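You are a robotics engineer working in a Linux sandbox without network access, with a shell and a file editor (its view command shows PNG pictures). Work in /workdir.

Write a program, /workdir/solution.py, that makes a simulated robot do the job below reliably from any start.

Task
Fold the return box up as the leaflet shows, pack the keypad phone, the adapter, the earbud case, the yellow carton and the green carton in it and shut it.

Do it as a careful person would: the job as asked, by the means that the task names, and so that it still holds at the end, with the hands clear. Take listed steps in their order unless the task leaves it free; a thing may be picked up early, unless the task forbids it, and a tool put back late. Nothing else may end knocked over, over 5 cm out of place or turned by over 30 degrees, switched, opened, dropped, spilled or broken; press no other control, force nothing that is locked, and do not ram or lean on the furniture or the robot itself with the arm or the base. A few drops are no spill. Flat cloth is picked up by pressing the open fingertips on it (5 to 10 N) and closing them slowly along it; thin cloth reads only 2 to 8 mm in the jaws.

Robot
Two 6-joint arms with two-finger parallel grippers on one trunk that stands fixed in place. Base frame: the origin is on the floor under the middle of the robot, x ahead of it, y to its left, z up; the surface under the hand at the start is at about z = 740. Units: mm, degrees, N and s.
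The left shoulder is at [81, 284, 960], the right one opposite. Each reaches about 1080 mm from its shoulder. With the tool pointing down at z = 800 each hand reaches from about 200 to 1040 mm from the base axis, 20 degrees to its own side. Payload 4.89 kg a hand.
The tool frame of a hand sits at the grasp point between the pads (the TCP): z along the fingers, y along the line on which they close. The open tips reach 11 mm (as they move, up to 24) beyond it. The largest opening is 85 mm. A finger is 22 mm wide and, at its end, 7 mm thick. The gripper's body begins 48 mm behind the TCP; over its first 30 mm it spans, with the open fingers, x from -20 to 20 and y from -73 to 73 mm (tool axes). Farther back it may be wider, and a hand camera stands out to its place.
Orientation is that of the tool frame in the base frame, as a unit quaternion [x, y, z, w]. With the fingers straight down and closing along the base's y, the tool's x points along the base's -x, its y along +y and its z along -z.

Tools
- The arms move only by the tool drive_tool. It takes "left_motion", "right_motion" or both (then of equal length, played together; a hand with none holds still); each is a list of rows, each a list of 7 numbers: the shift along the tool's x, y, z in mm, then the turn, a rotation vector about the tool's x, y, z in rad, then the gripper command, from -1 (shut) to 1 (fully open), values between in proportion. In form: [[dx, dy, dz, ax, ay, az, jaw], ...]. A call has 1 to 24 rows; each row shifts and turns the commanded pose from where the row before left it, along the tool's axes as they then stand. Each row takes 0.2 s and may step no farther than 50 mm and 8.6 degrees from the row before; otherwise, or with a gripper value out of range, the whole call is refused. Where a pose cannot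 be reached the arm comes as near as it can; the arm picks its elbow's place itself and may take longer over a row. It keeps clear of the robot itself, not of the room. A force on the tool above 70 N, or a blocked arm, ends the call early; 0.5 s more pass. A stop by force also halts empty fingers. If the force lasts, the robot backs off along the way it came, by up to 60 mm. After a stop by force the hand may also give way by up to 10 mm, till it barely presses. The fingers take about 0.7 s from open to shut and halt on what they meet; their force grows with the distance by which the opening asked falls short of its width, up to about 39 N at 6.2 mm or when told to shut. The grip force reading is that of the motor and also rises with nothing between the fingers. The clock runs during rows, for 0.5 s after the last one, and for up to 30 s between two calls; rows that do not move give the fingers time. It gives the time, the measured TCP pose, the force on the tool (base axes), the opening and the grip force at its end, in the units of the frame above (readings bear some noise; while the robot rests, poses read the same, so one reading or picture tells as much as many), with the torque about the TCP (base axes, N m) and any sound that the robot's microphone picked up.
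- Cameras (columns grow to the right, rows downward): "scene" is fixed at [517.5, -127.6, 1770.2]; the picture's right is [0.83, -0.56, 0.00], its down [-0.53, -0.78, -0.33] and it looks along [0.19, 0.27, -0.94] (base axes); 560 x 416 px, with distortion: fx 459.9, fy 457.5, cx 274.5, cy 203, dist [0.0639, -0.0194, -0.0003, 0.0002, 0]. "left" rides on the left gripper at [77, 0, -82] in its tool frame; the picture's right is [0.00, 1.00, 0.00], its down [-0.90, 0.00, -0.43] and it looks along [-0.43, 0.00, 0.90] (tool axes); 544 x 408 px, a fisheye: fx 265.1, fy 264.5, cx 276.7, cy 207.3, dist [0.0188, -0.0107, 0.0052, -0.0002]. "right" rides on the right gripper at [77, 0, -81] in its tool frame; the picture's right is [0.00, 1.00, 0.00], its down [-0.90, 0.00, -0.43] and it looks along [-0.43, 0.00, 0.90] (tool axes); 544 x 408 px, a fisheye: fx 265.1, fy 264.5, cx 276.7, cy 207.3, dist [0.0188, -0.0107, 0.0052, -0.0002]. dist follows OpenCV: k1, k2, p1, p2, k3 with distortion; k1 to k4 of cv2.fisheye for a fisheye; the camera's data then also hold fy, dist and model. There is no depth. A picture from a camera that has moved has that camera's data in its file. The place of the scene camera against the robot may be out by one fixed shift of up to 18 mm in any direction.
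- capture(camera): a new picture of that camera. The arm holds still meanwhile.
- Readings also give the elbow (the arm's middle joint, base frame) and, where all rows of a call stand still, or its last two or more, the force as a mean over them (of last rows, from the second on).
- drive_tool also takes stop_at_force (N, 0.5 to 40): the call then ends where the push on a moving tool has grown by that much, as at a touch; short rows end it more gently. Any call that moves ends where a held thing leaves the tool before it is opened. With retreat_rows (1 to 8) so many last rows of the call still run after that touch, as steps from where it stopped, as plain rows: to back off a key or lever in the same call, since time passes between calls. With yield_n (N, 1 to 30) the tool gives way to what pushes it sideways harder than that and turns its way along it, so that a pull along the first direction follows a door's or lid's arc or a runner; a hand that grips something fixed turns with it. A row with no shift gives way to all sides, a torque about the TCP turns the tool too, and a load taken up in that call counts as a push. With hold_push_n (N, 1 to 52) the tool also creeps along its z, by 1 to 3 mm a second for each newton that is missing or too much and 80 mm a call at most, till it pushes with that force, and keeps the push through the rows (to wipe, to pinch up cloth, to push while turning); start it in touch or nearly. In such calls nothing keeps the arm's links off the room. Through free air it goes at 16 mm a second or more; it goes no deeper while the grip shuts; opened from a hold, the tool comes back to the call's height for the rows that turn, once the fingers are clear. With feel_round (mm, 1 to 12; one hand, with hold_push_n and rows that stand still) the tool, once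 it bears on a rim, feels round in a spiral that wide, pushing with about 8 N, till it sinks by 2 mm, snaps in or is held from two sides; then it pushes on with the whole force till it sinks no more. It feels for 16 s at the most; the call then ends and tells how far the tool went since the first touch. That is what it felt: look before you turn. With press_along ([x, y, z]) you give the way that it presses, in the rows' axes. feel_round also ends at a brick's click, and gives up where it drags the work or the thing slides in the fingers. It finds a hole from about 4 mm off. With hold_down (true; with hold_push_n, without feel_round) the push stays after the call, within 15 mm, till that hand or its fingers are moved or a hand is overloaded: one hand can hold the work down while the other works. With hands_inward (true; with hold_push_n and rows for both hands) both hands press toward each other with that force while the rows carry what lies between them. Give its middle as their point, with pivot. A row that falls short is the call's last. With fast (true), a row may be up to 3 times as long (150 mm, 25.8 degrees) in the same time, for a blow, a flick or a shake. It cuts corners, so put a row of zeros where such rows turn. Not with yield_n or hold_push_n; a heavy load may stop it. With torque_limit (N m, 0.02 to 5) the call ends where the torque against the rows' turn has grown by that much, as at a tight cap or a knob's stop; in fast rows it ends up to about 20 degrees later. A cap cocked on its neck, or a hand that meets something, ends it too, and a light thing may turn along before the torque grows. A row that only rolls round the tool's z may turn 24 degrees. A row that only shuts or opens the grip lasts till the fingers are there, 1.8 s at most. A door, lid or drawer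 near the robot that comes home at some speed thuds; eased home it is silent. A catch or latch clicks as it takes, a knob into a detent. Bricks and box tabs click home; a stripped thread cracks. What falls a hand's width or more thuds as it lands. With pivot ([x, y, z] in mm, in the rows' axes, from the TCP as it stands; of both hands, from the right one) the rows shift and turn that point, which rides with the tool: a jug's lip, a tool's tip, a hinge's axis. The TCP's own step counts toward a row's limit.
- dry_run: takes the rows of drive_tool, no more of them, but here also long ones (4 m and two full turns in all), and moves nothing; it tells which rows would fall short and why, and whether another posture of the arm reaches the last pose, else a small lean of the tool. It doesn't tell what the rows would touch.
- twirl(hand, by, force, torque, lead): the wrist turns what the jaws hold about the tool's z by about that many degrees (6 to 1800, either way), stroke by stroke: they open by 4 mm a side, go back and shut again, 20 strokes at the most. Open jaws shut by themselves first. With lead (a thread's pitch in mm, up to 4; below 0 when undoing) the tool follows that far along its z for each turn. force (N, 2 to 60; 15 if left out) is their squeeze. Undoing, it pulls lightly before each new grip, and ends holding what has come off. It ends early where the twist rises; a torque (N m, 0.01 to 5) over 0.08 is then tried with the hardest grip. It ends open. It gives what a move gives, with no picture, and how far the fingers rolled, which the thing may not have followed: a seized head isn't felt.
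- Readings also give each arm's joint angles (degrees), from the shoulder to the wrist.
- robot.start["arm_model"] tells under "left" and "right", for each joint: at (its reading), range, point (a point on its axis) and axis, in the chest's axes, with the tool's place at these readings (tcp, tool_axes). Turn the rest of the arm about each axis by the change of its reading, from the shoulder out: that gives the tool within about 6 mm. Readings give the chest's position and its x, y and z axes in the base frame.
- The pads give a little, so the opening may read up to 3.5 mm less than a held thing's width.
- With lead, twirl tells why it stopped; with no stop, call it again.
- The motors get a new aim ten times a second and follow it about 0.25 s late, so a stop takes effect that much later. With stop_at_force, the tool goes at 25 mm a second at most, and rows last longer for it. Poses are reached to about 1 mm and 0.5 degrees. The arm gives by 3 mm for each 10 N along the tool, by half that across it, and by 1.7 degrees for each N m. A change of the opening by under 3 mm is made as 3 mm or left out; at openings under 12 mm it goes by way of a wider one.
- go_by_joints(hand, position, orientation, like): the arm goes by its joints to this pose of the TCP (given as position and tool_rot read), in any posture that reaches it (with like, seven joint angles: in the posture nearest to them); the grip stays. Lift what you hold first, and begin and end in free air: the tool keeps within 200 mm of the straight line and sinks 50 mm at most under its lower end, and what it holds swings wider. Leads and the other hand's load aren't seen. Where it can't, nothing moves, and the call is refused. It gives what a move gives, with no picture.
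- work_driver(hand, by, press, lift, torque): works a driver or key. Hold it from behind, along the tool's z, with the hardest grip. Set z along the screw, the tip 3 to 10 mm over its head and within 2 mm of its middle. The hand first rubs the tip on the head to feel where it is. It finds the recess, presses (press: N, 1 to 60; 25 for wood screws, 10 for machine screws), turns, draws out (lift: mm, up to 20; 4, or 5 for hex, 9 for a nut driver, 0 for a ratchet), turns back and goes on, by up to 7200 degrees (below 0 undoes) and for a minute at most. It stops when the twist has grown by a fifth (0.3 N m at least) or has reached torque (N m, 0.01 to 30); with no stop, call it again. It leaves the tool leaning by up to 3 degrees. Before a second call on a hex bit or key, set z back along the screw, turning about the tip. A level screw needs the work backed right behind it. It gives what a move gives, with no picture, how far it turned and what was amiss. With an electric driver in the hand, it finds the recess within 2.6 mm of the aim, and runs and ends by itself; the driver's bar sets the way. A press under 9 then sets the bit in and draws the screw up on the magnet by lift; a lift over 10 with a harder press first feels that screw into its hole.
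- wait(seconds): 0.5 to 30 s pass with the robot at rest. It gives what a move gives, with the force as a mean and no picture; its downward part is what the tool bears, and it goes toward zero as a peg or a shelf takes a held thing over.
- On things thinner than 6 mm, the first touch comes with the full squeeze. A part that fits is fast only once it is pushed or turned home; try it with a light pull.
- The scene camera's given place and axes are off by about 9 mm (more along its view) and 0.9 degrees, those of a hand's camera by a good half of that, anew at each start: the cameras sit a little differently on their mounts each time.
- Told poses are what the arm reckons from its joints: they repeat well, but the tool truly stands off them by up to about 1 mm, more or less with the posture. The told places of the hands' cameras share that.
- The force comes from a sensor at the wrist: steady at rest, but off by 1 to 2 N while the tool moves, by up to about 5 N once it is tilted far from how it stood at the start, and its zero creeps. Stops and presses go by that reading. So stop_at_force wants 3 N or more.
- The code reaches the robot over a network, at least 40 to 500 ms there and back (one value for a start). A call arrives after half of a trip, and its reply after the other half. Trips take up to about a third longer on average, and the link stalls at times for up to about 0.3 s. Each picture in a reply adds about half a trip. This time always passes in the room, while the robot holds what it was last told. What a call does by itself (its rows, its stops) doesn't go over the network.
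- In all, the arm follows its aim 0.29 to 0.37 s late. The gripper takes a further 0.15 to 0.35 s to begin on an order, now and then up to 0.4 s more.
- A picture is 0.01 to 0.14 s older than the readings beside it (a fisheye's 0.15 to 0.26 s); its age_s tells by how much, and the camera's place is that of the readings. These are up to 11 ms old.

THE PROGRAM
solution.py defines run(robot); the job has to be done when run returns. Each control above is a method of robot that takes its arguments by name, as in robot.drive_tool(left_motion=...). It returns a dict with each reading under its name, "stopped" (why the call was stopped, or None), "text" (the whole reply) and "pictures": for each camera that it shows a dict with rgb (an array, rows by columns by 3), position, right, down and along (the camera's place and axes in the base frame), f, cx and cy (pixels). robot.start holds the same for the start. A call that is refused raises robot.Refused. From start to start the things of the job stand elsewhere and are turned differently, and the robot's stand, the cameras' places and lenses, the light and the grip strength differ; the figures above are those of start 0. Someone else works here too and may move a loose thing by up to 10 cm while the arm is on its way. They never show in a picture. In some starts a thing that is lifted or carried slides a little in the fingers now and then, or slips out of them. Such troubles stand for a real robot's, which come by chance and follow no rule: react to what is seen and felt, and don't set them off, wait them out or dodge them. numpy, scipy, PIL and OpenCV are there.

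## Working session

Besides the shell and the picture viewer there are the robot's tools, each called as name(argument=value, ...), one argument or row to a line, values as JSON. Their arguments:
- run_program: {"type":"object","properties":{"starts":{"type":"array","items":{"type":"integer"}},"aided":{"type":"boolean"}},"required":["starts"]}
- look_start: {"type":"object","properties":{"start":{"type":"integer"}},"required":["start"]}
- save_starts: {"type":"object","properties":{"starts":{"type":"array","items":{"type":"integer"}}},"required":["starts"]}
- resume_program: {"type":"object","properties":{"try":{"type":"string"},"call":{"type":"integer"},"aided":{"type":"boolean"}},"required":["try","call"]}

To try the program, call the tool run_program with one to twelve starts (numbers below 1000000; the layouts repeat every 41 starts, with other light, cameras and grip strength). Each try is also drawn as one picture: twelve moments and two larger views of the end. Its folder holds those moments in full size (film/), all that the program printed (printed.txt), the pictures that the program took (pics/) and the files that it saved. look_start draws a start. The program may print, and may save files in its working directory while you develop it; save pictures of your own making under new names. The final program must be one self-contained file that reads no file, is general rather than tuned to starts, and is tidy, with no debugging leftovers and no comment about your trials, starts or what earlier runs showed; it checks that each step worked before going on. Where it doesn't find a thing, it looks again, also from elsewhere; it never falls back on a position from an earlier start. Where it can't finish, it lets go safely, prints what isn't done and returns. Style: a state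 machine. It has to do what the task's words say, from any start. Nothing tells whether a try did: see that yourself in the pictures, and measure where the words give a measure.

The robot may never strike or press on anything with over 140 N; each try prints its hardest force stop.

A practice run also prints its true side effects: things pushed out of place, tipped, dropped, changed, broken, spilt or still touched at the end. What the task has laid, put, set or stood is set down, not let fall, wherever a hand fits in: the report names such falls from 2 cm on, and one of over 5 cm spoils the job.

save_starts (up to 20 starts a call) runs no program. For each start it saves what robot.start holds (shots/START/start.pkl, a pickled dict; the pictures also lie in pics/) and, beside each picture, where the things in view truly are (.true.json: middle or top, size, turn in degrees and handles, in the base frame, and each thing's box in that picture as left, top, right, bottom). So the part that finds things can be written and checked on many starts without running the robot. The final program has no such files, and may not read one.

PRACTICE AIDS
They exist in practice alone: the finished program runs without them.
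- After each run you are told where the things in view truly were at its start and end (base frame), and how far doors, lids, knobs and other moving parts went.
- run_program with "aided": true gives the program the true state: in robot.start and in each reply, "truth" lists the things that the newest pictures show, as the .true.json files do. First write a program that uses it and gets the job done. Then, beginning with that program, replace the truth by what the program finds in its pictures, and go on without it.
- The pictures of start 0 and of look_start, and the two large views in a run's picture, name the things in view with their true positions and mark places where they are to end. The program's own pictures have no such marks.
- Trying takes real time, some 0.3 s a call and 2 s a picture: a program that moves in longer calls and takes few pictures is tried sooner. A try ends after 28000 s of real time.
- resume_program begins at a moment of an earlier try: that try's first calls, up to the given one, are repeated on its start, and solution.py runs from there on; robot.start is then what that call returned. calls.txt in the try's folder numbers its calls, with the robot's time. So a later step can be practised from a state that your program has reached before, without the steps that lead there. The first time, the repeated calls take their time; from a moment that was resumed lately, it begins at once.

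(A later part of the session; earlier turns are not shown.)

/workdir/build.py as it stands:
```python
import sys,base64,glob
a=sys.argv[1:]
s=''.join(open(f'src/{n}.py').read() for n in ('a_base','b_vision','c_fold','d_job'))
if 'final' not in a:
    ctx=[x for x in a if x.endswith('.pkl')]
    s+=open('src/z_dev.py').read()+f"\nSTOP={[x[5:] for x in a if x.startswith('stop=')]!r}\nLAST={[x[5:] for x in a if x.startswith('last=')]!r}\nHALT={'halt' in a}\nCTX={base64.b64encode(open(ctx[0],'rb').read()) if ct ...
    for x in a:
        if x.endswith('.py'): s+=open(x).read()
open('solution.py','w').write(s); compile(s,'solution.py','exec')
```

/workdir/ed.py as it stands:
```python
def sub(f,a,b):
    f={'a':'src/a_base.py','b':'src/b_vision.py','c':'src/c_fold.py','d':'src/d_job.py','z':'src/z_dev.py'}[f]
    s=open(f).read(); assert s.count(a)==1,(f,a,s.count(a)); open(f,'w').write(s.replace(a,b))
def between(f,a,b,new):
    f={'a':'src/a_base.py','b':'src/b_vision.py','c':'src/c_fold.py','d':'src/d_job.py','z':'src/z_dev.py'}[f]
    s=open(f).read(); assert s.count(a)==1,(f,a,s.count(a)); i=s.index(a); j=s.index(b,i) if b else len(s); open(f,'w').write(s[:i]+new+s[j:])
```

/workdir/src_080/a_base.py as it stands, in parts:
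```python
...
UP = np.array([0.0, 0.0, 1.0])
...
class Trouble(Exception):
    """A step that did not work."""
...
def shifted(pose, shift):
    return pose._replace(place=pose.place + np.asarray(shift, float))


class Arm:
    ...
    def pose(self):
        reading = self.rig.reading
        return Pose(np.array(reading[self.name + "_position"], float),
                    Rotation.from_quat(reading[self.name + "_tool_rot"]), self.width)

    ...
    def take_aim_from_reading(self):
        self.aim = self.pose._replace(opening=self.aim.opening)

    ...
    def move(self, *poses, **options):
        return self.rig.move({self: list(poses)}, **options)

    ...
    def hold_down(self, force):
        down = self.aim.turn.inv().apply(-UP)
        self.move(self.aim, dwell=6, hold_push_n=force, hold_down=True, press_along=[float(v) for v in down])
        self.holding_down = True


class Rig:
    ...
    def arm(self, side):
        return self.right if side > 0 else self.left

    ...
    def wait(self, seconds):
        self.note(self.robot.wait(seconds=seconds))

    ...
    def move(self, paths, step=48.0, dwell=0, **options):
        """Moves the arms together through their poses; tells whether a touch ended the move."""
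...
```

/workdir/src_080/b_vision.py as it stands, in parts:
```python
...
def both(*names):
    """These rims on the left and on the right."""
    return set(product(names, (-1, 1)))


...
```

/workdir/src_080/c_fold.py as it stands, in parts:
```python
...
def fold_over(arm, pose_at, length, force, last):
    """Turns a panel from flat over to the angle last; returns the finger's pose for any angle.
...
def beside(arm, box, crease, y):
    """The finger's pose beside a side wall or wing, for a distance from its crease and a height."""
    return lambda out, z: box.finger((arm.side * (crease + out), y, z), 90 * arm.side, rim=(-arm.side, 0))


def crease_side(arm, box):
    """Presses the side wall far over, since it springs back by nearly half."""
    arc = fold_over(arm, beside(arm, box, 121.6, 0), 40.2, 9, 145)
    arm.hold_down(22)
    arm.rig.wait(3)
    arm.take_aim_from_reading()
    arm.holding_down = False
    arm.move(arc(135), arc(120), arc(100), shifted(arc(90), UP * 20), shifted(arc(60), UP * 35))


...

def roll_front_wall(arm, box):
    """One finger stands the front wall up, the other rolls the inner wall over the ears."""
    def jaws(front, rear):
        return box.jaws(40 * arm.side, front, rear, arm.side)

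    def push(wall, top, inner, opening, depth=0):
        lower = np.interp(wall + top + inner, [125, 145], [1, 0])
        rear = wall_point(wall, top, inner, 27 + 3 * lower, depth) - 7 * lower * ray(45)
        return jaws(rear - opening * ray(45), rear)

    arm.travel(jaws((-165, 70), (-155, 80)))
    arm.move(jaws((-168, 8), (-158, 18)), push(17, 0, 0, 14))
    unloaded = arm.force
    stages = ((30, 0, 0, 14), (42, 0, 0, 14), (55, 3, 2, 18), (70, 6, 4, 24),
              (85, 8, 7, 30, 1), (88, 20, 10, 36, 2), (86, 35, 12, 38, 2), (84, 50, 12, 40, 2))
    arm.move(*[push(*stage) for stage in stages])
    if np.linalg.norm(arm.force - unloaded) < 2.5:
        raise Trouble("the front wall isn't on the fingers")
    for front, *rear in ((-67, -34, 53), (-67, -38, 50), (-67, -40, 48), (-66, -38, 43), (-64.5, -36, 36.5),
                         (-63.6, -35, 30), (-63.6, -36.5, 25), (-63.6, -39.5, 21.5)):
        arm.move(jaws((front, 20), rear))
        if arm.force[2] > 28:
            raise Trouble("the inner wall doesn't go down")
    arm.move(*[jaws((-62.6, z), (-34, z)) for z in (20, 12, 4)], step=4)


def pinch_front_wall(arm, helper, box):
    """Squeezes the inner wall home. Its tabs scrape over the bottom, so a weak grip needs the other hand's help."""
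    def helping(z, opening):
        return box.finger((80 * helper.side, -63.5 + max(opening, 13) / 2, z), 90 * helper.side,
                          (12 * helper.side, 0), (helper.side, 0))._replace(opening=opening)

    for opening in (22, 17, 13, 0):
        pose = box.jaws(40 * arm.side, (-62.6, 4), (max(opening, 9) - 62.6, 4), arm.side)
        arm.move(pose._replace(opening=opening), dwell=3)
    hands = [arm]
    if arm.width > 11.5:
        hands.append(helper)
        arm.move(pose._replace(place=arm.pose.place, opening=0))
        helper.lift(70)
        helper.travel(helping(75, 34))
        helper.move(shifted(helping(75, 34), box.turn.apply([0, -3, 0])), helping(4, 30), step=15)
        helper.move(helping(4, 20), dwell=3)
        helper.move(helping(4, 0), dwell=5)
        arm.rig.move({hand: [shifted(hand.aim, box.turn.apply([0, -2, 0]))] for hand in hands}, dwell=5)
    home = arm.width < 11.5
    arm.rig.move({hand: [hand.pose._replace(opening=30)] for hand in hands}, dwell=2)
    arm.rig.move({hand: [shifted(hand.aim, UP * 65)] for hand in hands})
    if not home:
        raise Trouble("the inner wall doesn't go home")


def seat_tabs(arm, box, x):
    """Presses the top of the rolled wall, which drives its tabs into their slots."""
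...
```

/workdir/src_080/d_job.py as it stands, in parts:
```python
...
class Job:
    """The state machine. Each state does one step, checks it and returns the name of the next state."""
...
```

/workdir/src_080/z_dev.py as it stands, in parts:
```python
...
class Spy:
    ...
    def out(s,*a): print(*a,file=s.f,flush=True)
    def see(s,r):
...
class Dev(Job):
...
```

resume_program(
  try="081_start242",
  call=83,
  aided=true,
)

```text
start 242: the program ran to its end; ended at 380 s after 140 calls; force stops 0; side effects: return box is still touched; picture: runs/086_start242/film.png
truly, at the start (base frame, mm): return box middle [619.0, -16.0, 741.0], turned -82.0 degrees; keypad phone middle [669.0, -247.0, 748.0], turned -68.0 degrees; return box inside top [620.0, -15.0, 743.0], turned -82.0 degrees; adapter middle [668.0, 267.0, 749.0], turned -11.0 degrees; earbud case middle [811.0, 307.0, 749.0], turned 78.0 degrees; yellow carton middle [802.0, -221.0, 749.0], turned 118.0 degrees; green carton middle [549.0, 191.0, 748.0], turned 15.0 degrees; return box right side middle [639.0, -156.0, 741.0], turned to 0.0 degrees (shut 90.0, open 0.0); return box right front ear middle [557.0, -168.0, 741.0], turned to 0.0 degrees (shut 90.0, open 0.0); return box right back ear middle [719.0, -144.0, 741.0], turned to 0.0 degrees (shut 90.0, open 0.0); return box left side middle [598.0, 125.0, 741.0], turned to 0.0 degrees (shut 90.0, open 0.0); return box left back ear middle [678.0, 136.0, 741.0], turned to 0.0 degrees (shut 90.0, open 0.0); return box front wall middle [538.0, -28.0, 741.0], turned to -0.0 degrees (shut 90.0, open 0.0); return box wall top middle [515.0, -31.0, 741.0], turned to -0.0 degrees (shut 90.0, open 0.0); return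 box right lid wing middle [796.0, -123.0, 741.0], turned to 0.0 degrees (shut 90.0, open 0.0); return box left front ear middle [516.0, 113.0, 741.0], turned to 0.0 degrees (shut 90.0, open 0.0)
truly, at the end (base frame, mm): return box middle [625.0, 0.0, 741.0], turned -90.0 degrees; keypad phone middle [675.0, -272.0, 748.0], turned -68.0 degrees; return box inside top [626.0, 0.0, 743.0], turned -90.0 degrees; adapter middle [668.0, 267.0, 749.0], turned -11.0 degrees; earbud case middle [811.0, 307.0, 749.0], turned 78.0 degrees; yellow carton middle [802.0, -249.0, 749.0], turned 118.0 degrees; green carton middle [558.0, 241.0, 748.0], turned 15.0 degrees; return box left back ear middle [684.0, 97.0, 761.0], turned to 86.6 degrees (shut 90.0, open 0.0); return box left side middle [626.0, 121.0, 762.0], turned to 91.0 degrees (shut 90.0, open 0.0); return box left front ear middle [568.0, 96.0, 761.0], turned to 89.5 degrees (shut 90.0, open 0.0); return box inner wall middle [571.0, 0.0, 764.0], turned to 97.9 degrees (shut 90.0, open 0.0); return box wall top middle [567.0, 0.0, 783.0], turned to 81.0 degrees (shut 90.0, open 0.0); return box front wall middle [564.0, 0.0, 762.0], turned to 89.3 degrees (shut 90.0, open 0.0); return box back wall middle [706.0, -1.0, 741.0], turned to 0.2 degrees (shut 90.0, open 0.0); return box lid middle [782.0, -1.0, 742.0], turned to -0.2 degrees (shut 90.0, open 0.0); return box right back ear middle [682.0, -98.0, 761.0], turned to 87.4 degrees (shut 90.0, open 0.0)
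truly, parts that move: return box right side turns from 90 (shut) to 0 (open) degrees: 0 at the start, 0 to 160.4 on the way, 91 at the end; return box right front ear turns from 90 (shut) to 0 (open) degrees: 0 at the start, -78.2 to 157.9 on the way, 89.5 at the end; return box right back ear turns from 90 (shut) to 0 (open) degrees: 0 at the start, -78.2 to 158.3 on the way, 87.4 at the end; return box left side turns from 90 (shut) to 0 (open) degrees: 0 at the start, 0 to 161.5 on the way, 91 at the end; return box left back ear turns from 90 (shut) to 0 (open) degrees: 0 at the start, -78.9 to 156.7 on the way, 86.6 at the end; return box front wall turns from 90 (shut) to 0 (open) degrees: -0 at the start, -0 to 91.7 on the way, 89.3 at the end; return box wall top turns from 90 (shut) to 0 (open) degrees: -0 at the start, -0.1 to 99 on the way, 81 at the end; return box right lid wing turns from 90 (shut) to 0 (open) degrees: 0 at the start, 0 to 0 on the way, 0 at the end
```

```bash
cd /workdir && grep -E "LS=|RS=|roll|pinch|END|!!!" runs/086_start242/log.txt | cut -c1-170
```

```text
101 [157] fold_over  r[169.2 -0.2 39.9] F[10.7 -0.7 -0.8] w0  RS=23
102 [160] fold_over  r[172.1 -0.1 23.6] F[7.3 0.2 1.7] w0  RS=7
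103 [163] fold_over  r[108.2 0.2 47.8] F[6.8 -2.4 5.5] w0  RBE=-6 RFE=-6 RS=138
104 [165] hold_down  r[105.7 0.4 42.4] F[1.4 -2.4 17.3] w0  RBE=-34 RFE=-34 RS=148
105 [165] crease_side  RBE=-77 RFE=-77 RS=160
110 [180] crease_side  r[154.9 -1.2 76.2] F[-0.1 -0.2 -0.3] w0  RBE=-45 RFE=-44 RS=96
128 [209] fold_over  l[-169.9 0.5 40.7] F[-14.0 0.8 2.2] w0  LS=24
129 [212] fold_over  l[-172.6 0.0 23.9] F[-10.7 -1.2 2.4] w0  LS=7
130 [216] fold_over  l[-108.7 -0.1 47.4] F[-8.3 -0.5 5.7] w0  LBE=-7 LFE=-7 LS=139
131 [218] hold_down  l[-104.4 1.3 36.3] F[1.9 -2.2 22.0] w0  LBE=-76 LFE=-76 LS=160
132 [218] crease_side  LBE=-79 LFE=-79 LS=162
135 [227] crease_side  l[-154.9 -1.5 71.9] F[-0.9 0.0 0.4] w0  LBE=-45 LFE=-44 LS=96 box[-0.5 2.3]-0.2
143 [240] crease_ear  l[-109.5 93.3 29.6] F[-2.1 0.7 0.9] w0  LBE=42 LS=93
144 [243] crease_ear  l[-89.1 44.4 31.9] F[-0.2 0.6 1.1] w0  LBE=137 LS=90
145 [246] crease_ear  l[-95.6 32.0 30.8] F[0.3 0.9 0.7] w0  LBE=157 LS=88
146 [248] crease_ear  l[-101.5 85.5 86.5] F[-0.2 -0.1 0.5] w0  LBE=87 LS=85
154 [261] crease_ear  l[-109.1 -93.4 29.4] F[-0.9 -0.6 1.2] w0  LFE=44 LS=88
157 [268] crease_ear  l[-102.2 -85.3 87.1] F[-1.3 0.3 0.5] w0  LFE=84 LS=84
171 [291] crease_ear  r[109.5 93.4 30.2] F[1.7 0.6 -0.7] w0  RBE=42 RS=93
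172 [294] crease_ear  r[89.6 44.6 32.1] F[-1.1 0.9 0.1] w0  RBE=139 RS=90
174 [299] crease_ear  r[101.8 84.8 87.2] F[-0.2 0.0 -0.6] w0  RBE=88 RS=85
182 [312] crease_ear  r[108.5 -94.0 29.8] F[0.6 -0.5 -0.3] w0  RFE=44 RS=88
185 [319] crease_ear  r[101.0 -85.9 87.5] F[-0.3 0.1 -0.8] w0  RFE=84 RS=85
199 [343] roll_front_wall  r[40.3 -177.2 92.6] F[0.7 1.1 -1.1] w14   box[-2.3 0.6]-0.3
200 [344] roll_front_wall  r[39.7 -161.9 30.0] F[0.5 0.4 -1.4] w14   box[-2.3 0.6]-0.3
201 [346] roll_front_wall  r[40.4 -67.9 65.8] F[0.6 -3.1 4.7] w40  FW=92 IW=13 LFE=105 RFE=107 WT=35
202 [348] roll_front_wall  r[40.1 -65.6 54.8] F[1.3 -0.7 6.4] w48  LFE=102 RFE=104 WT=51
203 [350] roll_front_wall  r[39.9 -66.8 53.4] F[1.2 2.0 7.7] w43 g4  IW=11 LFE=96 RFE=96 WT=56
204 [351] roll_front_wall  r[40.0 -68.3 53.0] F[0.8 2.2 7.0] w40 g4  WT=59
205 [353] roll_front_wall  r[39.8 -65.2 52.3] F[1.5 -0.5 6.7] w37  LFE=98 LS=86 RFE=98 WT=72
206 [354] roll_front_wall  r[39.4 -62.0 52.9] F[0.8 -2.0 8.3] w34  LS=88 RS=88 WT=84
207 [356] roll_front_wall  r[39.3 -56.1 50.6] F[0.5 -0.3 7.1] w31  IW=13 LFE=94 LS=91 RFE=94 RS=91 WT=98
208 [357] roll_front_wall  r[39.4 -52.4 52.9] F[-1.5 -1.9 3.0] w28 g4 stopped in row 2 (right hand): the held thing left the tool; the commanded pose is now the measured 
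209 [359] roll_front_wall  r[39.4 -51.4 49.2] F[-1.2 0.1 12.7] w24 g5  IW=36 LFE=92 RFE=92
210 [361] roll_front_wall  r[39.9 -47.7 30.7] F[0.4 -0.5 9.3] w29  IW=52
211 [363] pinch_front_wall  r[40.2 -50.2 28.6] F[-0.5 1.9 3.7] w25 g12  FW=88 IW=61 LFE=90 RFE=90
212 [365] pinch_front_wall  r[39.9 -52.7 29.1] F[-0.2 1.0 3.3] w20 g12  IW=82 WT=83
213 [367] pinch_front_wall  r[40.1 -54.3 29.5] F[-0.7 1.3 2.5] w16 g16  IW=95 WT=75
214 [368] pinch_front_wall  r[40.1 -57.8 29.7] F[-0.1 -1.5 7.1] w10 g28  FW=90 IW=110 WT=70
215 [370] pinch_front_wall  r[40.1 -58.2 28.1] F[-0.6 0.1 -0.4] w30  IW=101 WT=78
216 [371] pinch_front_wall  r[40.4 -57.9 93.2] F[-0.3 0.0 -0.9] w30  
END 378.7 FW=90 IW=98 LBE=87 LFE=90 LS=91 RBE=88 RFE=90 RS=91 WT=81
```

```bash
cd /workdir && cat > x11.py <<'E'

def crease_side(arm, box):
    force,secs={1:(26,15),-1:(26,30)}[arm.side]
    arc = fold_over(arm, beside(arm, box, 121.6, 0), 40.2, 9, 145)
    arm.hold_down(force)
    arm.rig.wait(secs)
    arm.take_aim_from_reading()
    arm.holding_down = False
    arm.move(arc(135), arc(120), arc(100), shifted(arc(90), UP * 20), shifted(arc(60), UP * 35))
E
python build.py halt last=front_wall runs/082_start242/ctx_83.pkl x11.py
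```

```text
(no output)
```

resume_program(
  try="081_start242",
  call=83,
  aided=true,
)

```text
start 242: the program ran to its end; ended at 407 s after 134 calls; force stops 0; side effects: return box is still touched; picture: runs/087_start242/film.png
truly, at the start (base frame, mm): return box middle [619.0, -16.0, 741.0], turned -82.0 degrees; keypad phone middle [669.0, -247.0, 748.0], turned -68.0 degrees; return box inside top [620.0, -15.0, 743.0], turned -82.0 degrees; adapter middle [668.0, 267.0, 749.0], turned -11.0 degrees; earbud case middle [811.0, 307.0, 749.0], turned 78.0 degrees; yellow carton middle [802.0, -221.0, 749.0], turned 118.0 degrees; green carton middle [549.0, 191.0, 748.0], turned 15.0 degrees; return box right side middle [639.0, -156.0, 741.0], turned to 0.0 degrees (shut 90.0, open 0.0); return box right front ear middle [557.0, -168.0, 741.0], turned to 0.0 degrees (shut 90.0, open 0.0); return box right back ear middle [719.0, -144.0, 741.0], turned to 0.0 degrees (shut 90.0, open 0.0); return box left side middle [598.0, 125.0, 741.0], turned to 0.0 degrees (shut 90.0, open 0.0); return box left back ear middle [678.0, 136.0, 741.0], turned to 0.0 degrees (shut 90.0, open 0.0); return box front wall middle [538.0, -28.0, 741.0], turned to -0.0 degrees (shut 90.0, open 0.0); return box wall top middle [515.0, -31.0, 741.0], turned to -0.0 degrees (shut 90.0, open 0.0); return box right lid wing middle [796.0, -123.0, 741.0], turned to 0.0 degrees (shut 90.0, open 0.0); return box left front ear middle [516.0, 113.0, 741.0], turned to 0.0 degrees (shut 90.0, open 0.0)
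truly, at the end (base frame, mm): return box middle [626.0, 0.0, 741.0], turned -90.0 degrees; keypad phone middle [675.0, -272.0, 748.0], turned -68.0 degrees; return box inside top [627.0, 0.0, 743.0], turned -90.0 degrees; adapter middle [668.0, 267.0, 749.0], turned -11.0 degrees; earbud case middle [811.0, 307.0, 749.0], turned 78.0 degrees; yellow carton middle [802.0, -249.0, 749.0], turned 118.0 degrees; green carton middle [558.0, 241.0, 748.0], turned 15.0 degrees; return box left back ear middle [684.0, 98.0, 761.0], turned to 87.0 degrees (shut 90.0, open 0.0); return box left side middle [626.0, 121.0, 762.0], turned to 91.0 degrees (shut 90.0, open 0.0); return box left front ear middle [569.0, 96.0, 761.0], turned to 89.5 degrees (shut 90.0, open 0.0); return box inner wall middle [572.0, 0.0, 763.0], turned to 97.0 degrees (shut 90.0, open 0.0); return box wall top middle [568.0, 0.0, 783.0], turned to 82.0 degrees (shut 90.0, open 0.0); return box front wall middle [565.0, 0.0, 762.0], turned to 89.3 degrees (shut 90.0, open 0.0); return box back wall middle [707.0, 0.0, 741.0], turned to 0.2 degrees (shut 90.0, open 0.0); return box right back ear middle [684.0, -98.0, 761.0], turned to 87.6 degrees (shut 90.0, open 0.0); return box lid middle [783.0, 0.0, 742.0], turned to -0.2 degrees (shut 90.0, open 0.0)
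truly, parts that move: return box right side turns from 90 (shut) to 0 (open) degrees: 0 at the start, 0 to 160.9 on the way, 91 at the end; return box right front ear turns from 90 (shut) to 0 (open) degrees: 0 at the start, -78.9 to 159.4 on the way, 89.5 at the end; return box right back ear turns from 90 (shut) to 0 (open) degrees: 0 at the start, -78.9 to 158.7 on the way, 87.6 at the end; return box left side turns from 90 (shut) to 0 (open) degrees: 0 at the start, 0 to 160.9 on the way, 91 at the end; return box left back ear turns from 90 (shut) to 0 (open) degrees: 0 at the start, -78.9 to 157.8 on the way, 87 at the end; return box front wall turns from 90 (shut) to 0 (open) degrees: -0 at the start, -0 to 91.6 on the way, 89.3 at the end; return box wall top turns from 90 (shut) to 0 (open) degrees: -0 at the start, -0 to 98.8 on the way, 82 at the end; return box right lid wing turns from 90 (shut) to 0 (open) degrees: 0 at the start, 0 to 0 on the way, 0 at the end
```

```bash
cd /workdir && grep -E "LS=|RS=|roll|pinch|END|!!!" runs/087_start242/log.txt | cut -c1-170
```

```text
101 [156] fold_over  r[169.2 -0.1 40.0] F[11.7 0.6 0.1] w0  RS=23
102 [158] fold_over  r[172.0 -0.2 23.8] F[6.9 -0.4 1.7] w0  RS=7
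103 [162] fold_over  r[108.5 -0.4 47.9] F[7.6 -0.7 5.6] w0  RBE=-6 RFE=-6 RS=138
104 [164] hold_down  r[105.7 0.6 40.9] F[1.8 -3.7 18.8] w0  RBE=-44 RFE=-44 RS=151
105 [164] crease_side  RBE=-79 RFE=-79 RS=161
106 [181] crease_side  r[154.7 -1.2 74.7] F[-0.8 -0.1 -0.3] w0  RBE=-45 RFE=-45 RS=96
124 [211] fold_over  l[-169.6 0.1 40.2] F[-14.2 0.9 1.7] w0  LS=23
125 [214] fold_over  l[-172.7 0.4 24.1] F[-9.9 -0.7 3.2] w0  LS=7
126 [218] fold_over  l[-108.5 0.5 47.7] F[-7.9 -1.6 6.5] w0  LBE=-7 LFE=-7 LS=139
127 [220] hold_down  l[-105.1 0.8 40.7] F[-0.6 -2.6 18.2] w0  LBE=-47 LFE=-48 LS=152
128 [220] crease_side  LBE=-79 LFE=-79 LS=161 box[-0.4 2.3]-0.2
129 [252] crease_side  l[-154.3 -1.6 75.6] F[-0.4 0.4 0.6] w0  LBE=-45 LFE=-45 LS=96 box[-0.4 2.3]-0.2
137 [264] crease_ear  l[-110.0 93.3 29.8] F[-3.3 0.6 1.0] w0  LBE=43 LS=93
138 [268] crease_ear  l[-90.0 44.7 32.2] F[-0.6 1.4 0.8] w0  LBE=138 LS=90
140 [273] crease_ear  l[-101.9 85.4 86.5] F[-1.8 0.0 0.3] w0  LBE=87 LS=85
148 [285] crease_ear  l[-108.1 -94.1 29.9] F[-1.2 -0.2 0.5] w0  LFE=45 LS=88
151 [293] crease_ear  l[-101.2 -86.7 87.3] F[-0.7 0.2 0.8] w0  LFE=83 LS=84
165 [316] crease_ear  r[109.6 93.6 29.8] F[0.3 0.1 -0.6] w0  RBE=40 RS=93
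166 [319] crease_ear  r[89.7 44.5 32.1] F[-1.3 0.6 -0.3] w0  RBE=139 RS=90
168 [324] crease_ear  r[101.7 85.2 87.3] F[-0.2 -0.4 -0.8] w0  RBE=88 RS=85
176 [337] crease_ear  r[108.7 -93.0 30.0] F[0.8 -0.7 -0.3] w0  RFE=44 RS=89
179 [344] crease_ear  r[101.6 -85.8 87.5] F[-0.2 0.1 -0.8] w0  RFE=85 RS=85
193 [368] roll_front_wall  r[39.8 -176.9 92.8] F[0.8 0.5 -1.3] w14   box[-2.1 -0.6]-0.4
194 [369] roll_front_wall  r[39.9 -163.1 29.8] F[0.2 0.4 -1.2] w14   box[-2.1 -0.6]-0.4
195 [371] roll_front_wall  r[39.9 -68.4 66.1] F[0.9 -2.7 5.1] w40  FW=92 IW=13 LFE=104 RFE=104 WT=35 box[-2.1 -0.6]-0.4
196 [373] roll_front_wall  r[39.9 -65.4 55.1] F[1.1 0.8 6.1] w48 g4  LFE=98 RFE=99 WT=51 box[-2.1 -0.6]-0.4
197 [374] roll_front_wall  r[39.9 -67.5 53.7] F[0.7 1.9 6.5] w43 g4  IW=11 LFE=95 RFE=95 WT=56
198 [376] roll_front_wall  r[39.8 -68.3 53.5] F[0.5 2.2 7.4] w40 g4  FW=90 WT=58
199 [377] roll_front_wall  r[39.8 -65.5 52.7] F[2.8 1.4 6.2] w37 g3  LS=86 WT=72
200 [379] roll_front_wall  r[39.5 -62.0 52.5] F[0.8 -1.7 7.1] w34  LFE=97 LS=88 RFE=97 RS=88 WT=84
201 [381] roll_front_wall  r[39.0 -56.1 50.8] F[0.0 1.2 6.3] w31  LFE=94 LS=91 RFE=94 RS=91 WT=98
202 [383] roll_front_wall  r[39.3 -52.9 51.3] F[-1.0 -0.1 10.7] w28  IW=20
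203 [384] roll_front_wall  r[39.1 -51.5 49.3] F[-2.1 0.4 10.0] w25 g3  IW=33 LFE=92 RFE=92
204 [387] roll_front_wall  r[39.3 -47.9 29.8] F[0.1 -1.1 6.8] w29 g4  IW=51
205 [389] pinch_front_wall  r[39.6 -50.4 29.4] F[-0.9 0.8 -1.0] w25 g12 stopped in row 4 (right hand): the held thing left the tool; the commanded pose is now the measure
206 [391] pinch_front_wall  r[39.2 -53.0 30.0] F[-2.5 2.4 2.2] w21 g17  FW=88 IW=77 WT=86
207 [393] pinch_front_wall  r[39.4 -54.6 30.1] F[-2.5 1.7 3.8] w17 g18  IW=91 WT=77
208 [395] pinch_front_wall  r[39.3 -57.9 30.6] F[-2.8 0.8 5.2] w10 g18  FW=90 IW=109 WT=71
209 [396] pinch_front_wall  r[38.8 -58.3 31.0] F[0.0 0.2 -0.8] w30  IW=100 WT=79
210 [398] pinch_front_wall  r[39.1 -57.8 95.1] F[-0.5 -0.2 -0.6] w30  
END 405.6 FW=90 IW=97 LBE=87 LFE=90 LS=91 RBE=88 RFE=90 RS=91 WT=82
```

```bash
cd /workdir && cat probe.py && cp probe.py solution.py && sed -n 260,330p runs/081_start242/calls.txt | awk '{printf "%s %s %s; ", $1,$2,substr($4,1,1)}'; echo; sed -n 330,400p runs/081_start242/calls.txt | awk '{printf "%s %s %s; ", $1,$2,substr($4,1,1)}'
```

```text
import numpy as np
from scipy.spatial.transform import Rotation
def run(robot):
    s=robot.start; T={}
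    for c in ('scene','left','right'):
        for t in robot.capture(camera=c).get('truth') or []: T[t['name'].replace('return box ','')]=t
    b=T['return box']; R=Rotation.from_euler('z',b['yaw'],degrees=True).inv()
    with open('log.txt','w') as f:
        print('box',b['centre'],b['yaw'],b['tilt'],file=f)
        for h in ('left','right'):
            print(h,R.apply(np.array(s[h+'_position'])-[*b['centre'][:2],740]).round(1),'F',R.apply(s[h+'_wrist_force']).round(1),'w',s[h+'_gripper_width'],s[h+'_grip_force'],file=f)
        print(' '.join(f"{''.join(w[0] for w in n.split()).upper()}={t['now']:.0f}" for n,t in sorted(T.items()) if 'now' in t),file=f)
        print(s['stopped'],[l for l in s['text'].split('\n') if not l.startswith(('clock','left_','right_','chest','left joints','right joints','truth'))],file=f)
260 432.1 d; 261 433.7 w; 262 434.7 d; 263 436.0 d; 264 438.9 d; 265 440.1 d; 266 441.6 d; 267 443.9 d; 268 446.3 d; 269 447.6 w; 270 447.7 c; 271 447.9 c; 272 449.5 d; 273 450.6 w; 274 450.7 c; 275 450.8 c; 276 452.9 d; 277 456.9 d; 278 457.9 w; 279 458.0 c; 280 461.1 d; 281 464.1 d; 282 466.5 d; 283 467.6 d; 284 469.6 d; 285 471.7 d; 286 473.5 d; 287 474.6 w; 288 474.7 c; 289 477.7 d; 290 478.6 d; 291 480.6 d; 292 482.1 d; 293 483.4 d; 294 484.3 d; 295 485.2 d; 296 486.2 d; 297 487.1 d; 298 488.4 d; 299 490.3 d; 300 491.7 d; 301 494.0 d; 302 495.6 d; 303 497.1 d; 304 498.7 d; 305 500.3 d; 306 502.3 d; 307 504.2 d; 308 506.0 d; 309 507.6 d; 310 510.2 d; 311 511.7 d; 312 513.3 d; 313 514.8 d; 314 516.3 d; 315 517.2 d; 316 518.3 d; 317 521.5 d; 318 523.4 d; 319 524.9 d; 320 527.8 d; 321 529.7 d; 322 531.0 d; 323 532.1 d; 324 533.6 w; 325 534.6 d; 326 535.7 d; 327 537.5 d; 328 539.1 w; 329 540.6 d; 330 543.0 d; 
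330 543.0 d; 331 545.0 d; 332 548.0 d; 333 549.5 d; 334 550.6 w; 335 550.7 c; 336 550.8 c; 337 552.4 d; 338 553.5 w; 339 553.6 c; 340 553.8 c; 341 556.3 d; 342 561.4 d; 343 562.5 w; 344 562.6 c; 345 564.1 d; 346 565.9 d; 347 568.1 d; 348 569.2 d; 349 571.2 d; 350 574.2 d; 351 576.7 d; 352 578.0 d; 353 580.9 d; 354 582.0 w; 355 582.1 c; 356 583.4 d; 357 585.2 d; 358 587.4 d; 359 588.5 d; 360 589.5 d; 361 592.5 d; 362 593.9 d; 363 595.2 d; 364 596.5 d; 365 598.4 d; 366 600.1 d; 367 601.2 w; 368 601.2 c; 369 601.4 c; 370 603.0 d; 371 604.1 w; 372 604.2 c; 373 604.3 c; 374 606.4 d; 375 608.0 w; 376 609.8 d; 377 610.9 w; 378 610.9 c; 379 611.1 c; 380 612.7 d; 381 613.8 w; 382 613.8 c; 383 614.0 c; 384 616.1 d; 385 617.7 w; 386 619.3 d; 387 620.4 w; 388 620.5 c; 389 620.7 c; 390 622.3 d; 391 623.4 w; 392 623.4 c; 393 623.6 c; 394 625.7 d; 395 627.2 w; 396 628.9 d; 397 630.0 w; 398 630.1 c; 399 630.3 c; 400 632.0 d; 
```

resume_program(
  try="081_start242",
  call=211,
  aided=true,
)

```text
start 242: the program ran to its end; ended at 357 s after 3 calls; force stops 1, the hardest at 70 N; side effects: return box is still touched; return box inner is still touched; picture: runs/088_start242/film.png
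truly, at the start (base frame, mm): return box middle [619.0, -16.0, 741.0], turned -82.0 degrees; keypad phone middle [669.0, -247.0, 748.0], turned -68.0 degrees; return box inside top [620.0, -15.0, 743.0], turned -82.0 degrees; adapter middle [668.0, 267.0, 749.0], turned -11.0 degrees; earbud case middle [811.0, 307.0, 749.0], turned 78.0 degrees; yellow carton middle [802.0, -221.0, 749.0], turned 118.0 degrees; green carton middle [549.0, 191.0, 748.0], turned 15.0 degrees; return box right side middle [639.0, -156.0, 741.0], turned to 0.0 degrees (shut 90.0, open 0.0); return box right front ear middle [557.0, -168.0, 741.0], turned to 0.0 degrees (shut 90.0, open 0.0); return box right back ear middle [719.0, -144.0, 741.0], turned to 0.0 degrees (shut 90.0, open 0.0); return box left side middle [598.0, 125.0, 741.0], turned to 0.0 degrees (shut 90.0, open 0.0); return box left back ear middle [678.0, 136.0, 741.0], turned to 0.0 degrees (shut 90.0, open 0.0); return box front wall middle [538.0, -28.0, 741.0], turned to -0.0 degrees (shut 90.0, open 0.0); return box wall top middle [515.0, -31.0, 741.0], turned to -0.0 degrees (shut 90.0, open 0.0); return box right lid wing middle [796.0, -123.0, 741.0], turned to 0.0 degrees (shut 90.0, open 0.0); return box left front ear middle [516.0, 113.0, 741.0], turned to 0.0 degrees (shut 90.0, open 0.0)
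truly, at the end (base frame, mm): return box middle [620.0, 0.0, 741.0], turned -92.0 degrees; keypad phone middle [675.0, -272.0, 748.0], turned -68.0 degrees; return box inside top [622.0, 0.0, 743.0], turned -92.0 degrees; adapter middle [668.0, 267.0, 749.0], turned -11.0 degrees; earbud case middle [811.0, 307.0, 749.0], turned 78.0 degrees; yellow carton middle [802.0, -249.0, 749.0], turned 118.0 degrees; return box inner wall middle [550.0, 3.0, 780.0], turned to 81.2 degrees (shut 90.0, open 0.0); return box left back ear middle [683.0, 96.0, 762.0], turned to 86.6 degrees (shut 90.0, open 0.0); return box wall top middle [530.0, 4.0, 773.0], turned to 44.3 degrees (shut 90.0, open 0.0); return box left side middle [625.0, 122.0, 762.0], turned to 89.8 degrees (shut 90.0, open 0.0); return box right front ear middle [557.0, -93.0, 762.0], turned to 85.8 degrees (shut 90.0, open 0.0); return box front wall middle [545.0, 3.0, 756.0], turned to 43.9 degrees (shut 90.0, open 0.0); return box left front ear middle [565.0, 99.0, 762.0], turned to 86.1 degrees (shut 90.0, open 0.0); return box back wall middle [702.0, -3.0, 742.0], turned to 0.2 degrees (shut 90.0, open 0.0); return box right side middle [615.0, -121.0, 762.0], turned to 89.6 degrees (shut 90.0, open 0.0); return box right back ear middle [675.0, -100.0, 762.0], turned to 87.2 degrees (shut 90.0, open 0.0)
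truly, parts that move: return box right side turns from 90 (shut) to 0 (open) degrees: 0 at the start, 0 to 89.6 on the way, 89.6 at the end; return box right front ear turns from 90 (shut) to 0 (open) degrees: 0 at the start, 0 to 94.5 on the way, 85.8 at the end; return box right back ear turns from 90 (shut) to 0 (open) degrees: 0 at the start, 0 to 87.5 on the way, 87.2 at the end; return box left side turns from 90 (shut) to 0 (open) degrees: 0 at the start, 0 to 89.8 on the way, 89.8 at the end; return box left back ear turns from 90 (shut) to 0 (open) degrees: 0 at the start, 0 to 86.7 on the way, 86.6 at the end; return box front wall turns from 90 (shut) to 0 (open) degrees: -0 at the start, -0 to 90.8 on the way, 43.9 at the end; return box wall top turns from 90 (shut) to 0 (open) degrees: -0 at the start, -0 to 69.6 on the way, 44.3 at the end; return box right lid wing turns from 90 (shut) to 0 (open) degrees: 0 at the start, 0 to 0 on the way, 0 at the end
```

```bash
cd /workdir && cat runs/088_start242/log.txt; ls runs/088_start242 runs/088_start242/pics
```

```text
box [620.0, 0.0, 741.0] -92.0 0
left [-54.9  10.9  26.2] F [-2.   2.1  3.6] w 0.0 27.2
right [ 43.3 -52.   65.9] F [-0.   0.3  6.7] w 28.1 1.3
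BW=0 FW=44 IW=81 LBE=87 LFE=86 LS=90 RBE=87 RFE=86 RS=90 WT=44
stopped in row 2 (left hand): the force on the tool passed its limit at 70 N (the readings are from after the stop); the commanded pose is now the measured one ['stops so far: 1, the hardest at 70 N', 'stopped in row 2 (left hand): the force on the tool passed its limit at 70 N (the readings are from after the stop); the commanded pose is now the measured one']
runs/088_start242:
calls.txt
film
film.png
log.txt
pics
printed.txt
solution.py

runs/088_start242/pics:
253_scene.json
253_scene.png
254_left.json
254_left.png
255_right.json
255_right.png
```

resume_program(
  try="081_start242",
  call=324,
  aided=true,
)

```text
start 242: the program ran to its end; ended at 534 s after 3 calls; force stops 1, the hardest at 70 N; side effects: return box front is still touched; return box inner is still touched; picture: runs/089_start242/film.png
truly, at the start (base frame, mm): return box middle [619.0, -16.0, 741.0], turned -82.0 degrees; keypad phone middle [669.0, -247.0, 748.0], turned -68.0 degrees; return box inside top [620.0, -15.0, 743.0], turned -82.0 degrees; adapter middle [668.0, 267.0, 749.0], turned -11.0 degrees; earbud case middle [811.0, 307.0, 749.0], turned 78.0 degrees; yellow carton middle [802.0, -221.0, 749.0], turned 118.0 degrees; green carton middle [549.0, 191.0, 748.0], turned 15.0 degrees; return box right side middle [639.0, -156.0, 741.0], turned to 0.0 degrees (shut 90.0, open 0.0); return box right front ear middle [557.0, -168.0, 741.0], turned to 0.0 degrees (shut 90.0, open 0.0); return box right back ear middle [719.0, -144.0, 741.0], turned to 0.0 degrees (shut 90.0, open 0.0); return box left side middle [598.0, 125.0, 741.0], turned to 0.0 degrees (shut 90.0, open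 0.0); return box left back ear middle [678.0, 136.0, 741.0], turned to 0.0 degrees (shut 90.0, open 0.0); return box front wall middle [538.0, -28.0, 741.0], turned to -0.0 degrees (shut 90.0, open 0.0); return box wall top middle [515.0, -31.0, 741.0], turned to -0.0 degrees (shut 90.0, open 0.0); return box right lid wing middle [796.0, -123.0, 741.0], turned to 0.0 degrees (shut 90.0, open 0.0); return box left front ear middle [516.0, 113.0, 741.0], turned to 0.0 degrees (shut 90.0, open 0.0)
truly, at the end (base frame, mm): return box middle [591.0, -6.0, 778.0], turned -107.0 degrees; keypad phone middle [675.0, -272.0, 748.0], turned -68.0 degrees; return box inside top [593.0, -7.0, 779.0], turned -107.0 degrees; adapter middle [668.0, 267.0, 749.0], turned -11.0 degrees; earbud case middle [811.0, 307.0, 749.0], turned 78.0 degrees; yellow carton middle [802.0, -249.0, 749.0], turned 118.0 degrees; green carton middle [558.0, 241.0, 748.0], turned 15.0 degrees; return box left front ear middle [567.0, 98.0, 816.0], turned to 89.3 degrees (shut 90.0, open 0.0); return box inner wall middle [549.0, 3.0, 813.0], turned to 100.0 degrees (shut 90.0, open 0.0); return box wall top middle [538.0, 4.0, 829.0], turned to 50.4 degrees (shut 90.0, open 0.0); return box front wall middle [534.0, 8.0, 807.0], turned to 86.3 degrees (shut 90.0, open 0.0); return box left side middle [629.0, 106.0, 812.0], turned to 89.9 degrees (shut 90.0, open 0.0); return box right side middle [558.0, -125.0, 785.0], turned to 89.9 degrees (shut 90.0, open 0.0); return box right back ear middle [620.0, -119.0, 779.0], turned to 87.0 degrees (shut 90.0, open 0.0); return box left back ear middle [678.0, 68.0, 801.0], turned to 86.4 degrees (shut 90.0, open 0.0); return box back wall middle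 [669.0, -29.0, 767.0], turned to 1.6 degrees (shut 90.0, open 0.0)
truly, parts that move: return box right side turns from 90 (shut) to 0 (open) degrees: 0 at the start, 0 to 92.3 on the way, 89.9 at the end; return box right front ear turns from 90 (shut) to 0 (open) degrees: 0 at the start, 0 to 100.2 on the way, 89.3 at the end; return box right back ear turns from 90 (shut) to 0 (open) degrees: 0 at the start, 0 to 87.2 on the way, 87 at the end; return box left side turns from 90 (shut) to 0 (open) degrees: 0 at the start, 0 to 92.3 on the way, 89.9 at the end; return box left back ear turns from 90 (shut) to 0 (open) degrees: 0 at the start, 0 to 86.6 on the way, 86.4 at the end; return box front wall turns from 90 (shut) to 0 (open) degrees: -0 at the start, -0 to 90.9 on the way, 86.3 at the end; return box wall top turns from 90 (shut) to 0 (open) degrees: -0 at the start, -0 to 67.7 on the way, 50.4 at the end; return box right lid wing turns from 90 (shut) to 0 (open) degrees: 0 at the start, 0 to 0 on the way, 0 at the end
```

resume_program(
  try="081_start242",
  call=327,
  aided=true,
)

```text
start 242: the program ran to its end; ended at 538 s after 3 calls; force stops 1, the hardest at 104 N; side effects: return box front is still touched; return box inner is still touched; return box right side is still touched; picture: runs/090_start242/film.png
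truly, at the start (base frame, mm): return box middle [619.0, -16.0, 741.0], turned -82.0 degrees; keypad phone middle [669.0, -247.0, 748.0], turned -68.0 degrees; return box inside top [620.0, -15.0, 743.0], turned -82.0 degrees; adapter middle [668.0, 267.0, 749.0], turned -11.0 degrees; earbud case middle [811.0, 307.0, 749.0], turned 78.0 degrees; yellow carton middle [802.0, -221.0, 749.0], turned 118.0 degrees; green carton middle [549.0, 191.0, 748.0], turned 15.0 degrees; return box right side middle [639.0, -156.0, 741.0], turned to 0.0 degrees (shut 90.0, open 0.0); return box right front ear middle [557.0, -168.0, 741.0], turned to 0.0 degrees (shut 90.0, open 0.0); return box right back ear middle [719.0, -144.0, 741.0], turned to 0.0 degrees (shut 90.0, open 0.0); return box left side middle [598.0, 125.0, 741.0], turned to 0.0 degrees (shut 90.0, open 0.0); return box left back ear middle [678.0, 136.0, 741.0], turned to 0.0 degrees (shut 90.0, open 0.0); return box front wall middle [538.0, -28.0, 741.0], turned to -0.0 degrees (shut 90.0, open 0.0); return box wall top middle [515.0, -31.0, 741.0], turned to -0.0 degrees (shut 90.0, open 0.0); return box right lid wing middle [796.0, -123.0, 741.0], turned to 0.0 degrees (shut 90.0, open 0.0); return box left front ear middle [516.0, 113.0, 741.0], turned to 0.0 degrees (shut 90.0, open 0.0)
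truly, at the end (base frame, mm): return box middle [595.0, 97.0, 842.0], turned -95.0 degrees; keypad phone middle [675.0, -272.0, 748.0], turned -68.0 degrees; return box inside top [597.0, 97.0, 844.0], turned -95.0 degrees; adapter middle [668.0, 267.0, 749.0], turned -11.0 degrees; earbud case middle [811.0, 307.0, 749.0], turned 78.0 degrees; yellow carton middle [802.0, -249.0, 749.0], turned 118.0 degrees; green carton middle [558.0, 241.0, 748.0], turned 15.0 degrees; return box right front ear middle [534.0, 0.0, 835.0], turned to 89.9 degrees (shut 90.0, open 0.0); return box right side middle [589.0, -24.0, 815.0], turned to 86.9 degrees (shut 90.0, open 0.0); return box left side middle [607.0, 202.0, 908.0], turned to 88.1 degrees (shut 90.0, open 0.0); return box right back ear middle [648.0, -4.0, 815.0], turned to 86.6 degrees (shut 90.0, open 0.0); return box wall top middle [544.0, 82.0, 891.0], turned to 53.8 degrees (shut 90.0, open 0.0); return box inner wall middle [546.0, 88.0, 874.0], turned to 121.5 degrees (shut 90.0, open 0.0); return box front wall middle [538.0, 90.0, 871.0], turned to 90.6 degrees (shut 90.0, open 0.0); return box left back ear middle [663.0, 179.0, 890.0], turned to 85.9 degrees (shut 90.0, open 0.0); return box back wall middle [675.0, 96.0, 829.0], turned to -0.8 degrees (shut 90.0, open 0.0)
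truly, parts that move: return box right side turns from 90 (shut) to 0 (open) degrees: 0 at the start, 0 to 89.9 on the way, 86.9 at the end; return box right front ear turns from 90 (shut) to 0 (open) degrees: 0 at the start, 0 to 89.9 on the way, 89.9 at the end; return box right back ear turns from 90 (shut) to 0 (open) degrees: 0 at the start, 0 to 87 on the way, 86.6 at the end; return box left side turns from 90 (shut) to 0 (open) degrees: 0 at the start, 0 to 89.9 on the way, 88.1 at the end; return box left back ear turns from 90 (shut) to 0 (open) degrees: 0 at the start, 0 to 86.4 on the way, 85.9 at the end; return box front wall turns from 90 (shut) to 0 (open) degrees: -0 at the start, -0 to 90.6 on the way, 90.6 at the end; return box wall top turns from 90 (shut) to 0 (open) degrees: -0 at the start, -0 to 53.8 on the way, 53.8 at the end; return box right lid wing turns from 90 (shut) to 0 (open) degrees: 0 at the start, 0 to 0 on the way, 0 at the end
```

```bash
cd /workdir && cat runs/089_start242/log.txt runs/090_start242/log.txt; python - <<'E'
import glob,cv2,numpy as np
rows=[]
for r in ('088','089','090'):
    ims=[cv2.resize(cv2.imread(f),(544,408)) for f in sorted(glob.glob(f'runs/{r}_start242/pics/*.png'))[-3:]]
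    rows.append(np.hstack(ims))
cv2.imwrite('v/a.png',np.vstack(rows))
E
```

```text
box [592.0, -6.0, 778.0] -107.0 10
left [-71.3 -48.7  91.8] F [ 0.5 -2.   1. ] w 31.6 3.5
right [ 39.6 -19.   92.9] F [-1.3  1.7 -0.1] w 30.4 0.1
BW=2 FW=86 IW=100 LBE=86 LFE=89 LS=90 RBE=87 RFE=89 RS=90 WT=50
None ['stops so far: 1, the hardest at 70 N']
box [595.0, 97.0, 842.0] -95.0 24
left [-70.8 -49.4 190.3] F [12.5 -3.2 -4.2] w 23.6 31.6
right [118.7 -17.5 107.5] F [-11.    4.3   4.1] w 30.0 0.2
BW=-1 FW=91 IW=122 LBE=86 LFE=90 LS=88 RBE=87 RFE=90 RS=87 WT=54
stopped in row 7 (left hand): the force on the tool passed its limit at 104 N (the readings are from after the stop); the commanded pose is now the measured one ['stops so far: 2, the hardest at 104 N', 'stopped in row 7 (left hand): the force on the tool passed its limit at 104 N (the readings are from after the stop); the commanded pose is now the measured one']
```

View /workdir/v/a.png

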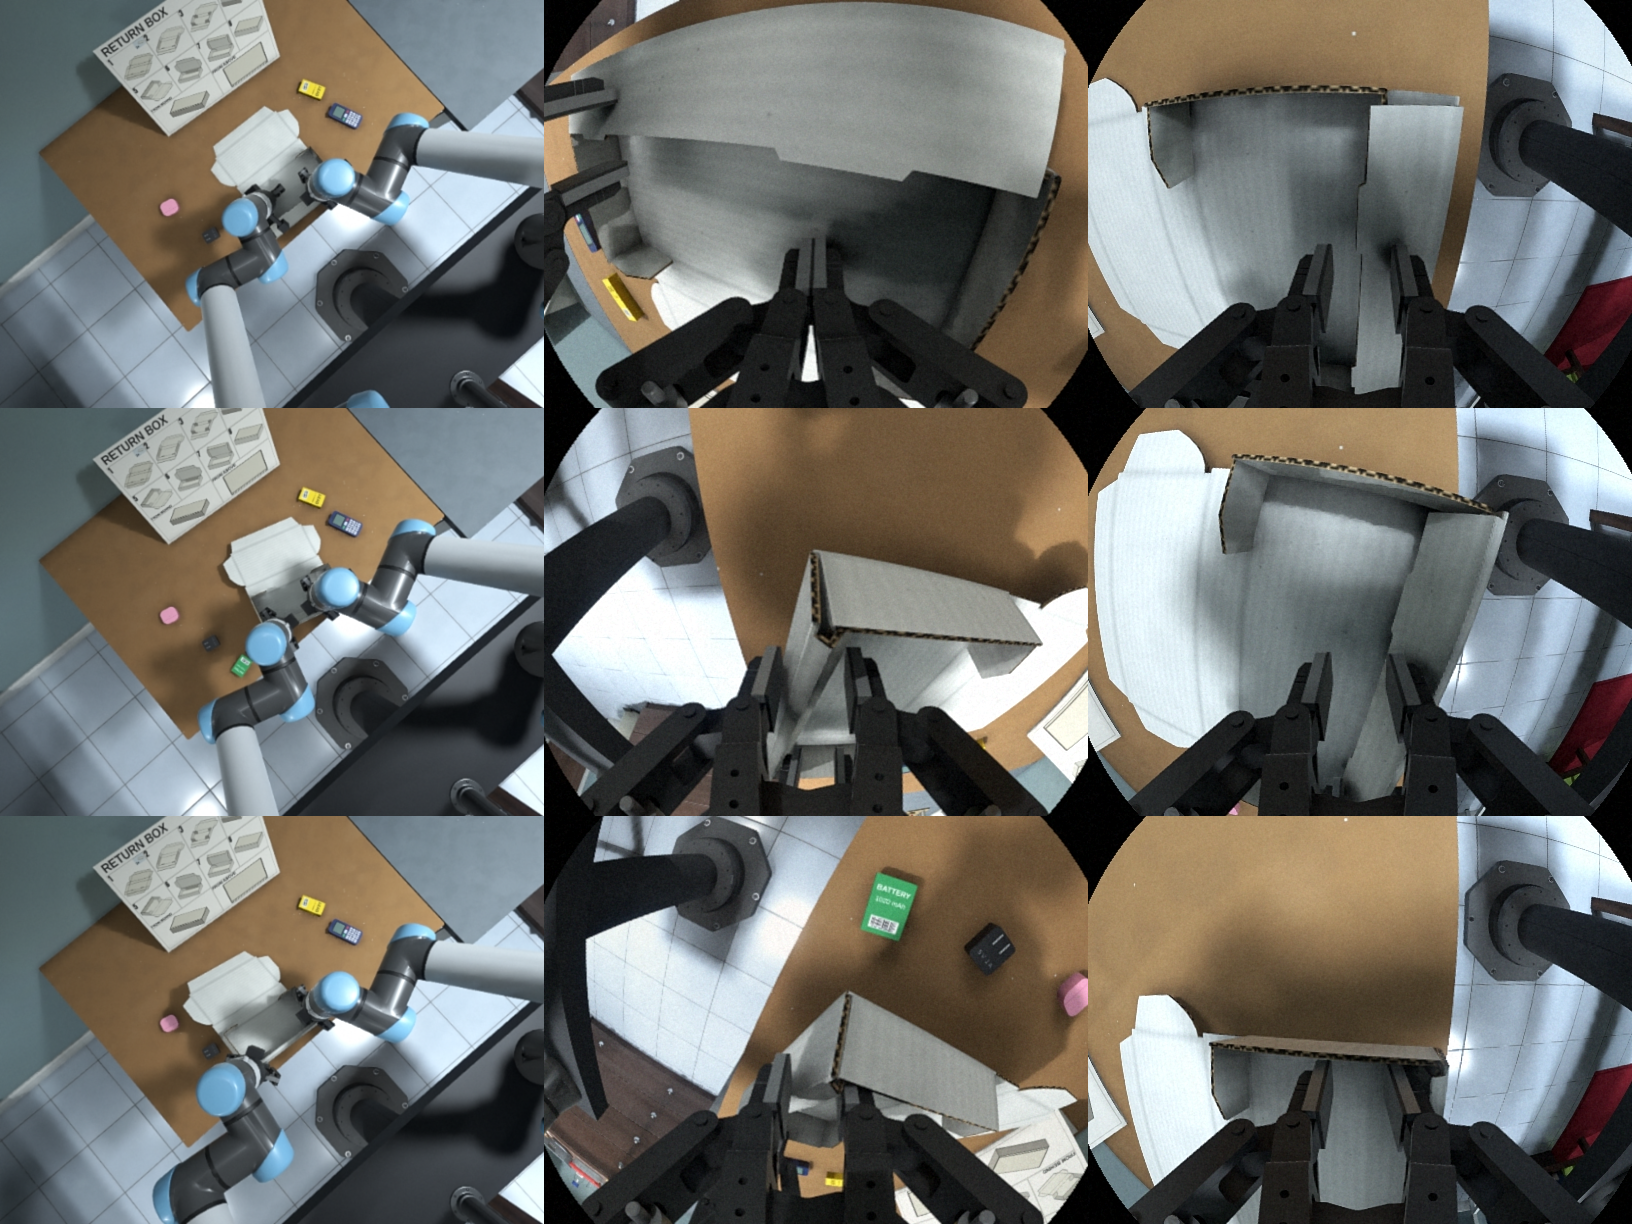

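```bash
cd /workdir && python - <<'E'
from ed import *
sub('c','''    """Presses the side wall far over, since it springs back by nearly half."""
    arc = fold_over(arm, beside(arm, box, 121.6, 0), 40.2, 9, 145)
    arm.hold_down(22)
    arm.rig.wait(3)
''','''    """Presses the side wall far over and for long: it springs back by nearly half, and has to stand upright."""
    arc = fold_over(arm, beside(arm, box, 121.6, 0), 40.2, 9, 145)
    arm.hold_down(26)
    arm.rig.wait(10)
''')
sub('c','''def roll_front_wall(arm, box):''','''def leave_front_wall(rig, hands):
    """Opens wide before rising, so that a wall that springs back can't cling between the fingers."""
    rig.move({hand: [hand.pose._replace(opening=70)] for hand in hands}, dwell=3)
    rig.move({hand: [shifted(hand.aim, UP * 70)] for hand in hands})


def roll_front_wall(arm, box):''')
sub('c','''        if arm.force[2] > 28:
            raise''','''        if arm.force[2] > 28:
            leave_front_wall(arm.rig, [arm])
            raise''')
sub('c','''    arm.rig.move({hand: [hand.pose._replace(opening=30)] for hand in hands}, dwell=2)
    arm.rig.move({hand: [shifted(hand.aim, UP * 65)] for hand in hands})
''','''    leave_front_wall(arm.rig, hands)
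''')
E
cat > x10.py <<'E'

_fw=Job.front_wall
def front_wall(self):
    Dev.front_wall=_fw
    arm,box=self.right,self.box
    self.rims -= both("inner wall", "flat front wall")
    self.rig.robot.out(self.rig.robot.see(self.rig.robot.r.capture(camera='scene')))
    jaws=lambda f,r: box.jaws(40,f,r,1)
    arm.aim=jaws((-63.6,20),(-36.5,25))
    arm.move(jaws((-63.6,20),(-39.5,21.5)))
    arm.move(*[jaws((-62.6, z), (-34, z)) for z in (20, 12, 4)], step=4)
    pinch_front_wall(self.right, self.left, self.box)
    for x in (55, 75, 20):
        if self.rig.clicks < 2:
            seat_tabs(self.right, self.box, x)
    raise Trouble("the tabs didn't click home")
Dev.front_wall=front_wall
E
python build.py stop=back_wall runs/082_start242/ctx_182.pkl x10.py
```

```text
(no output)
```

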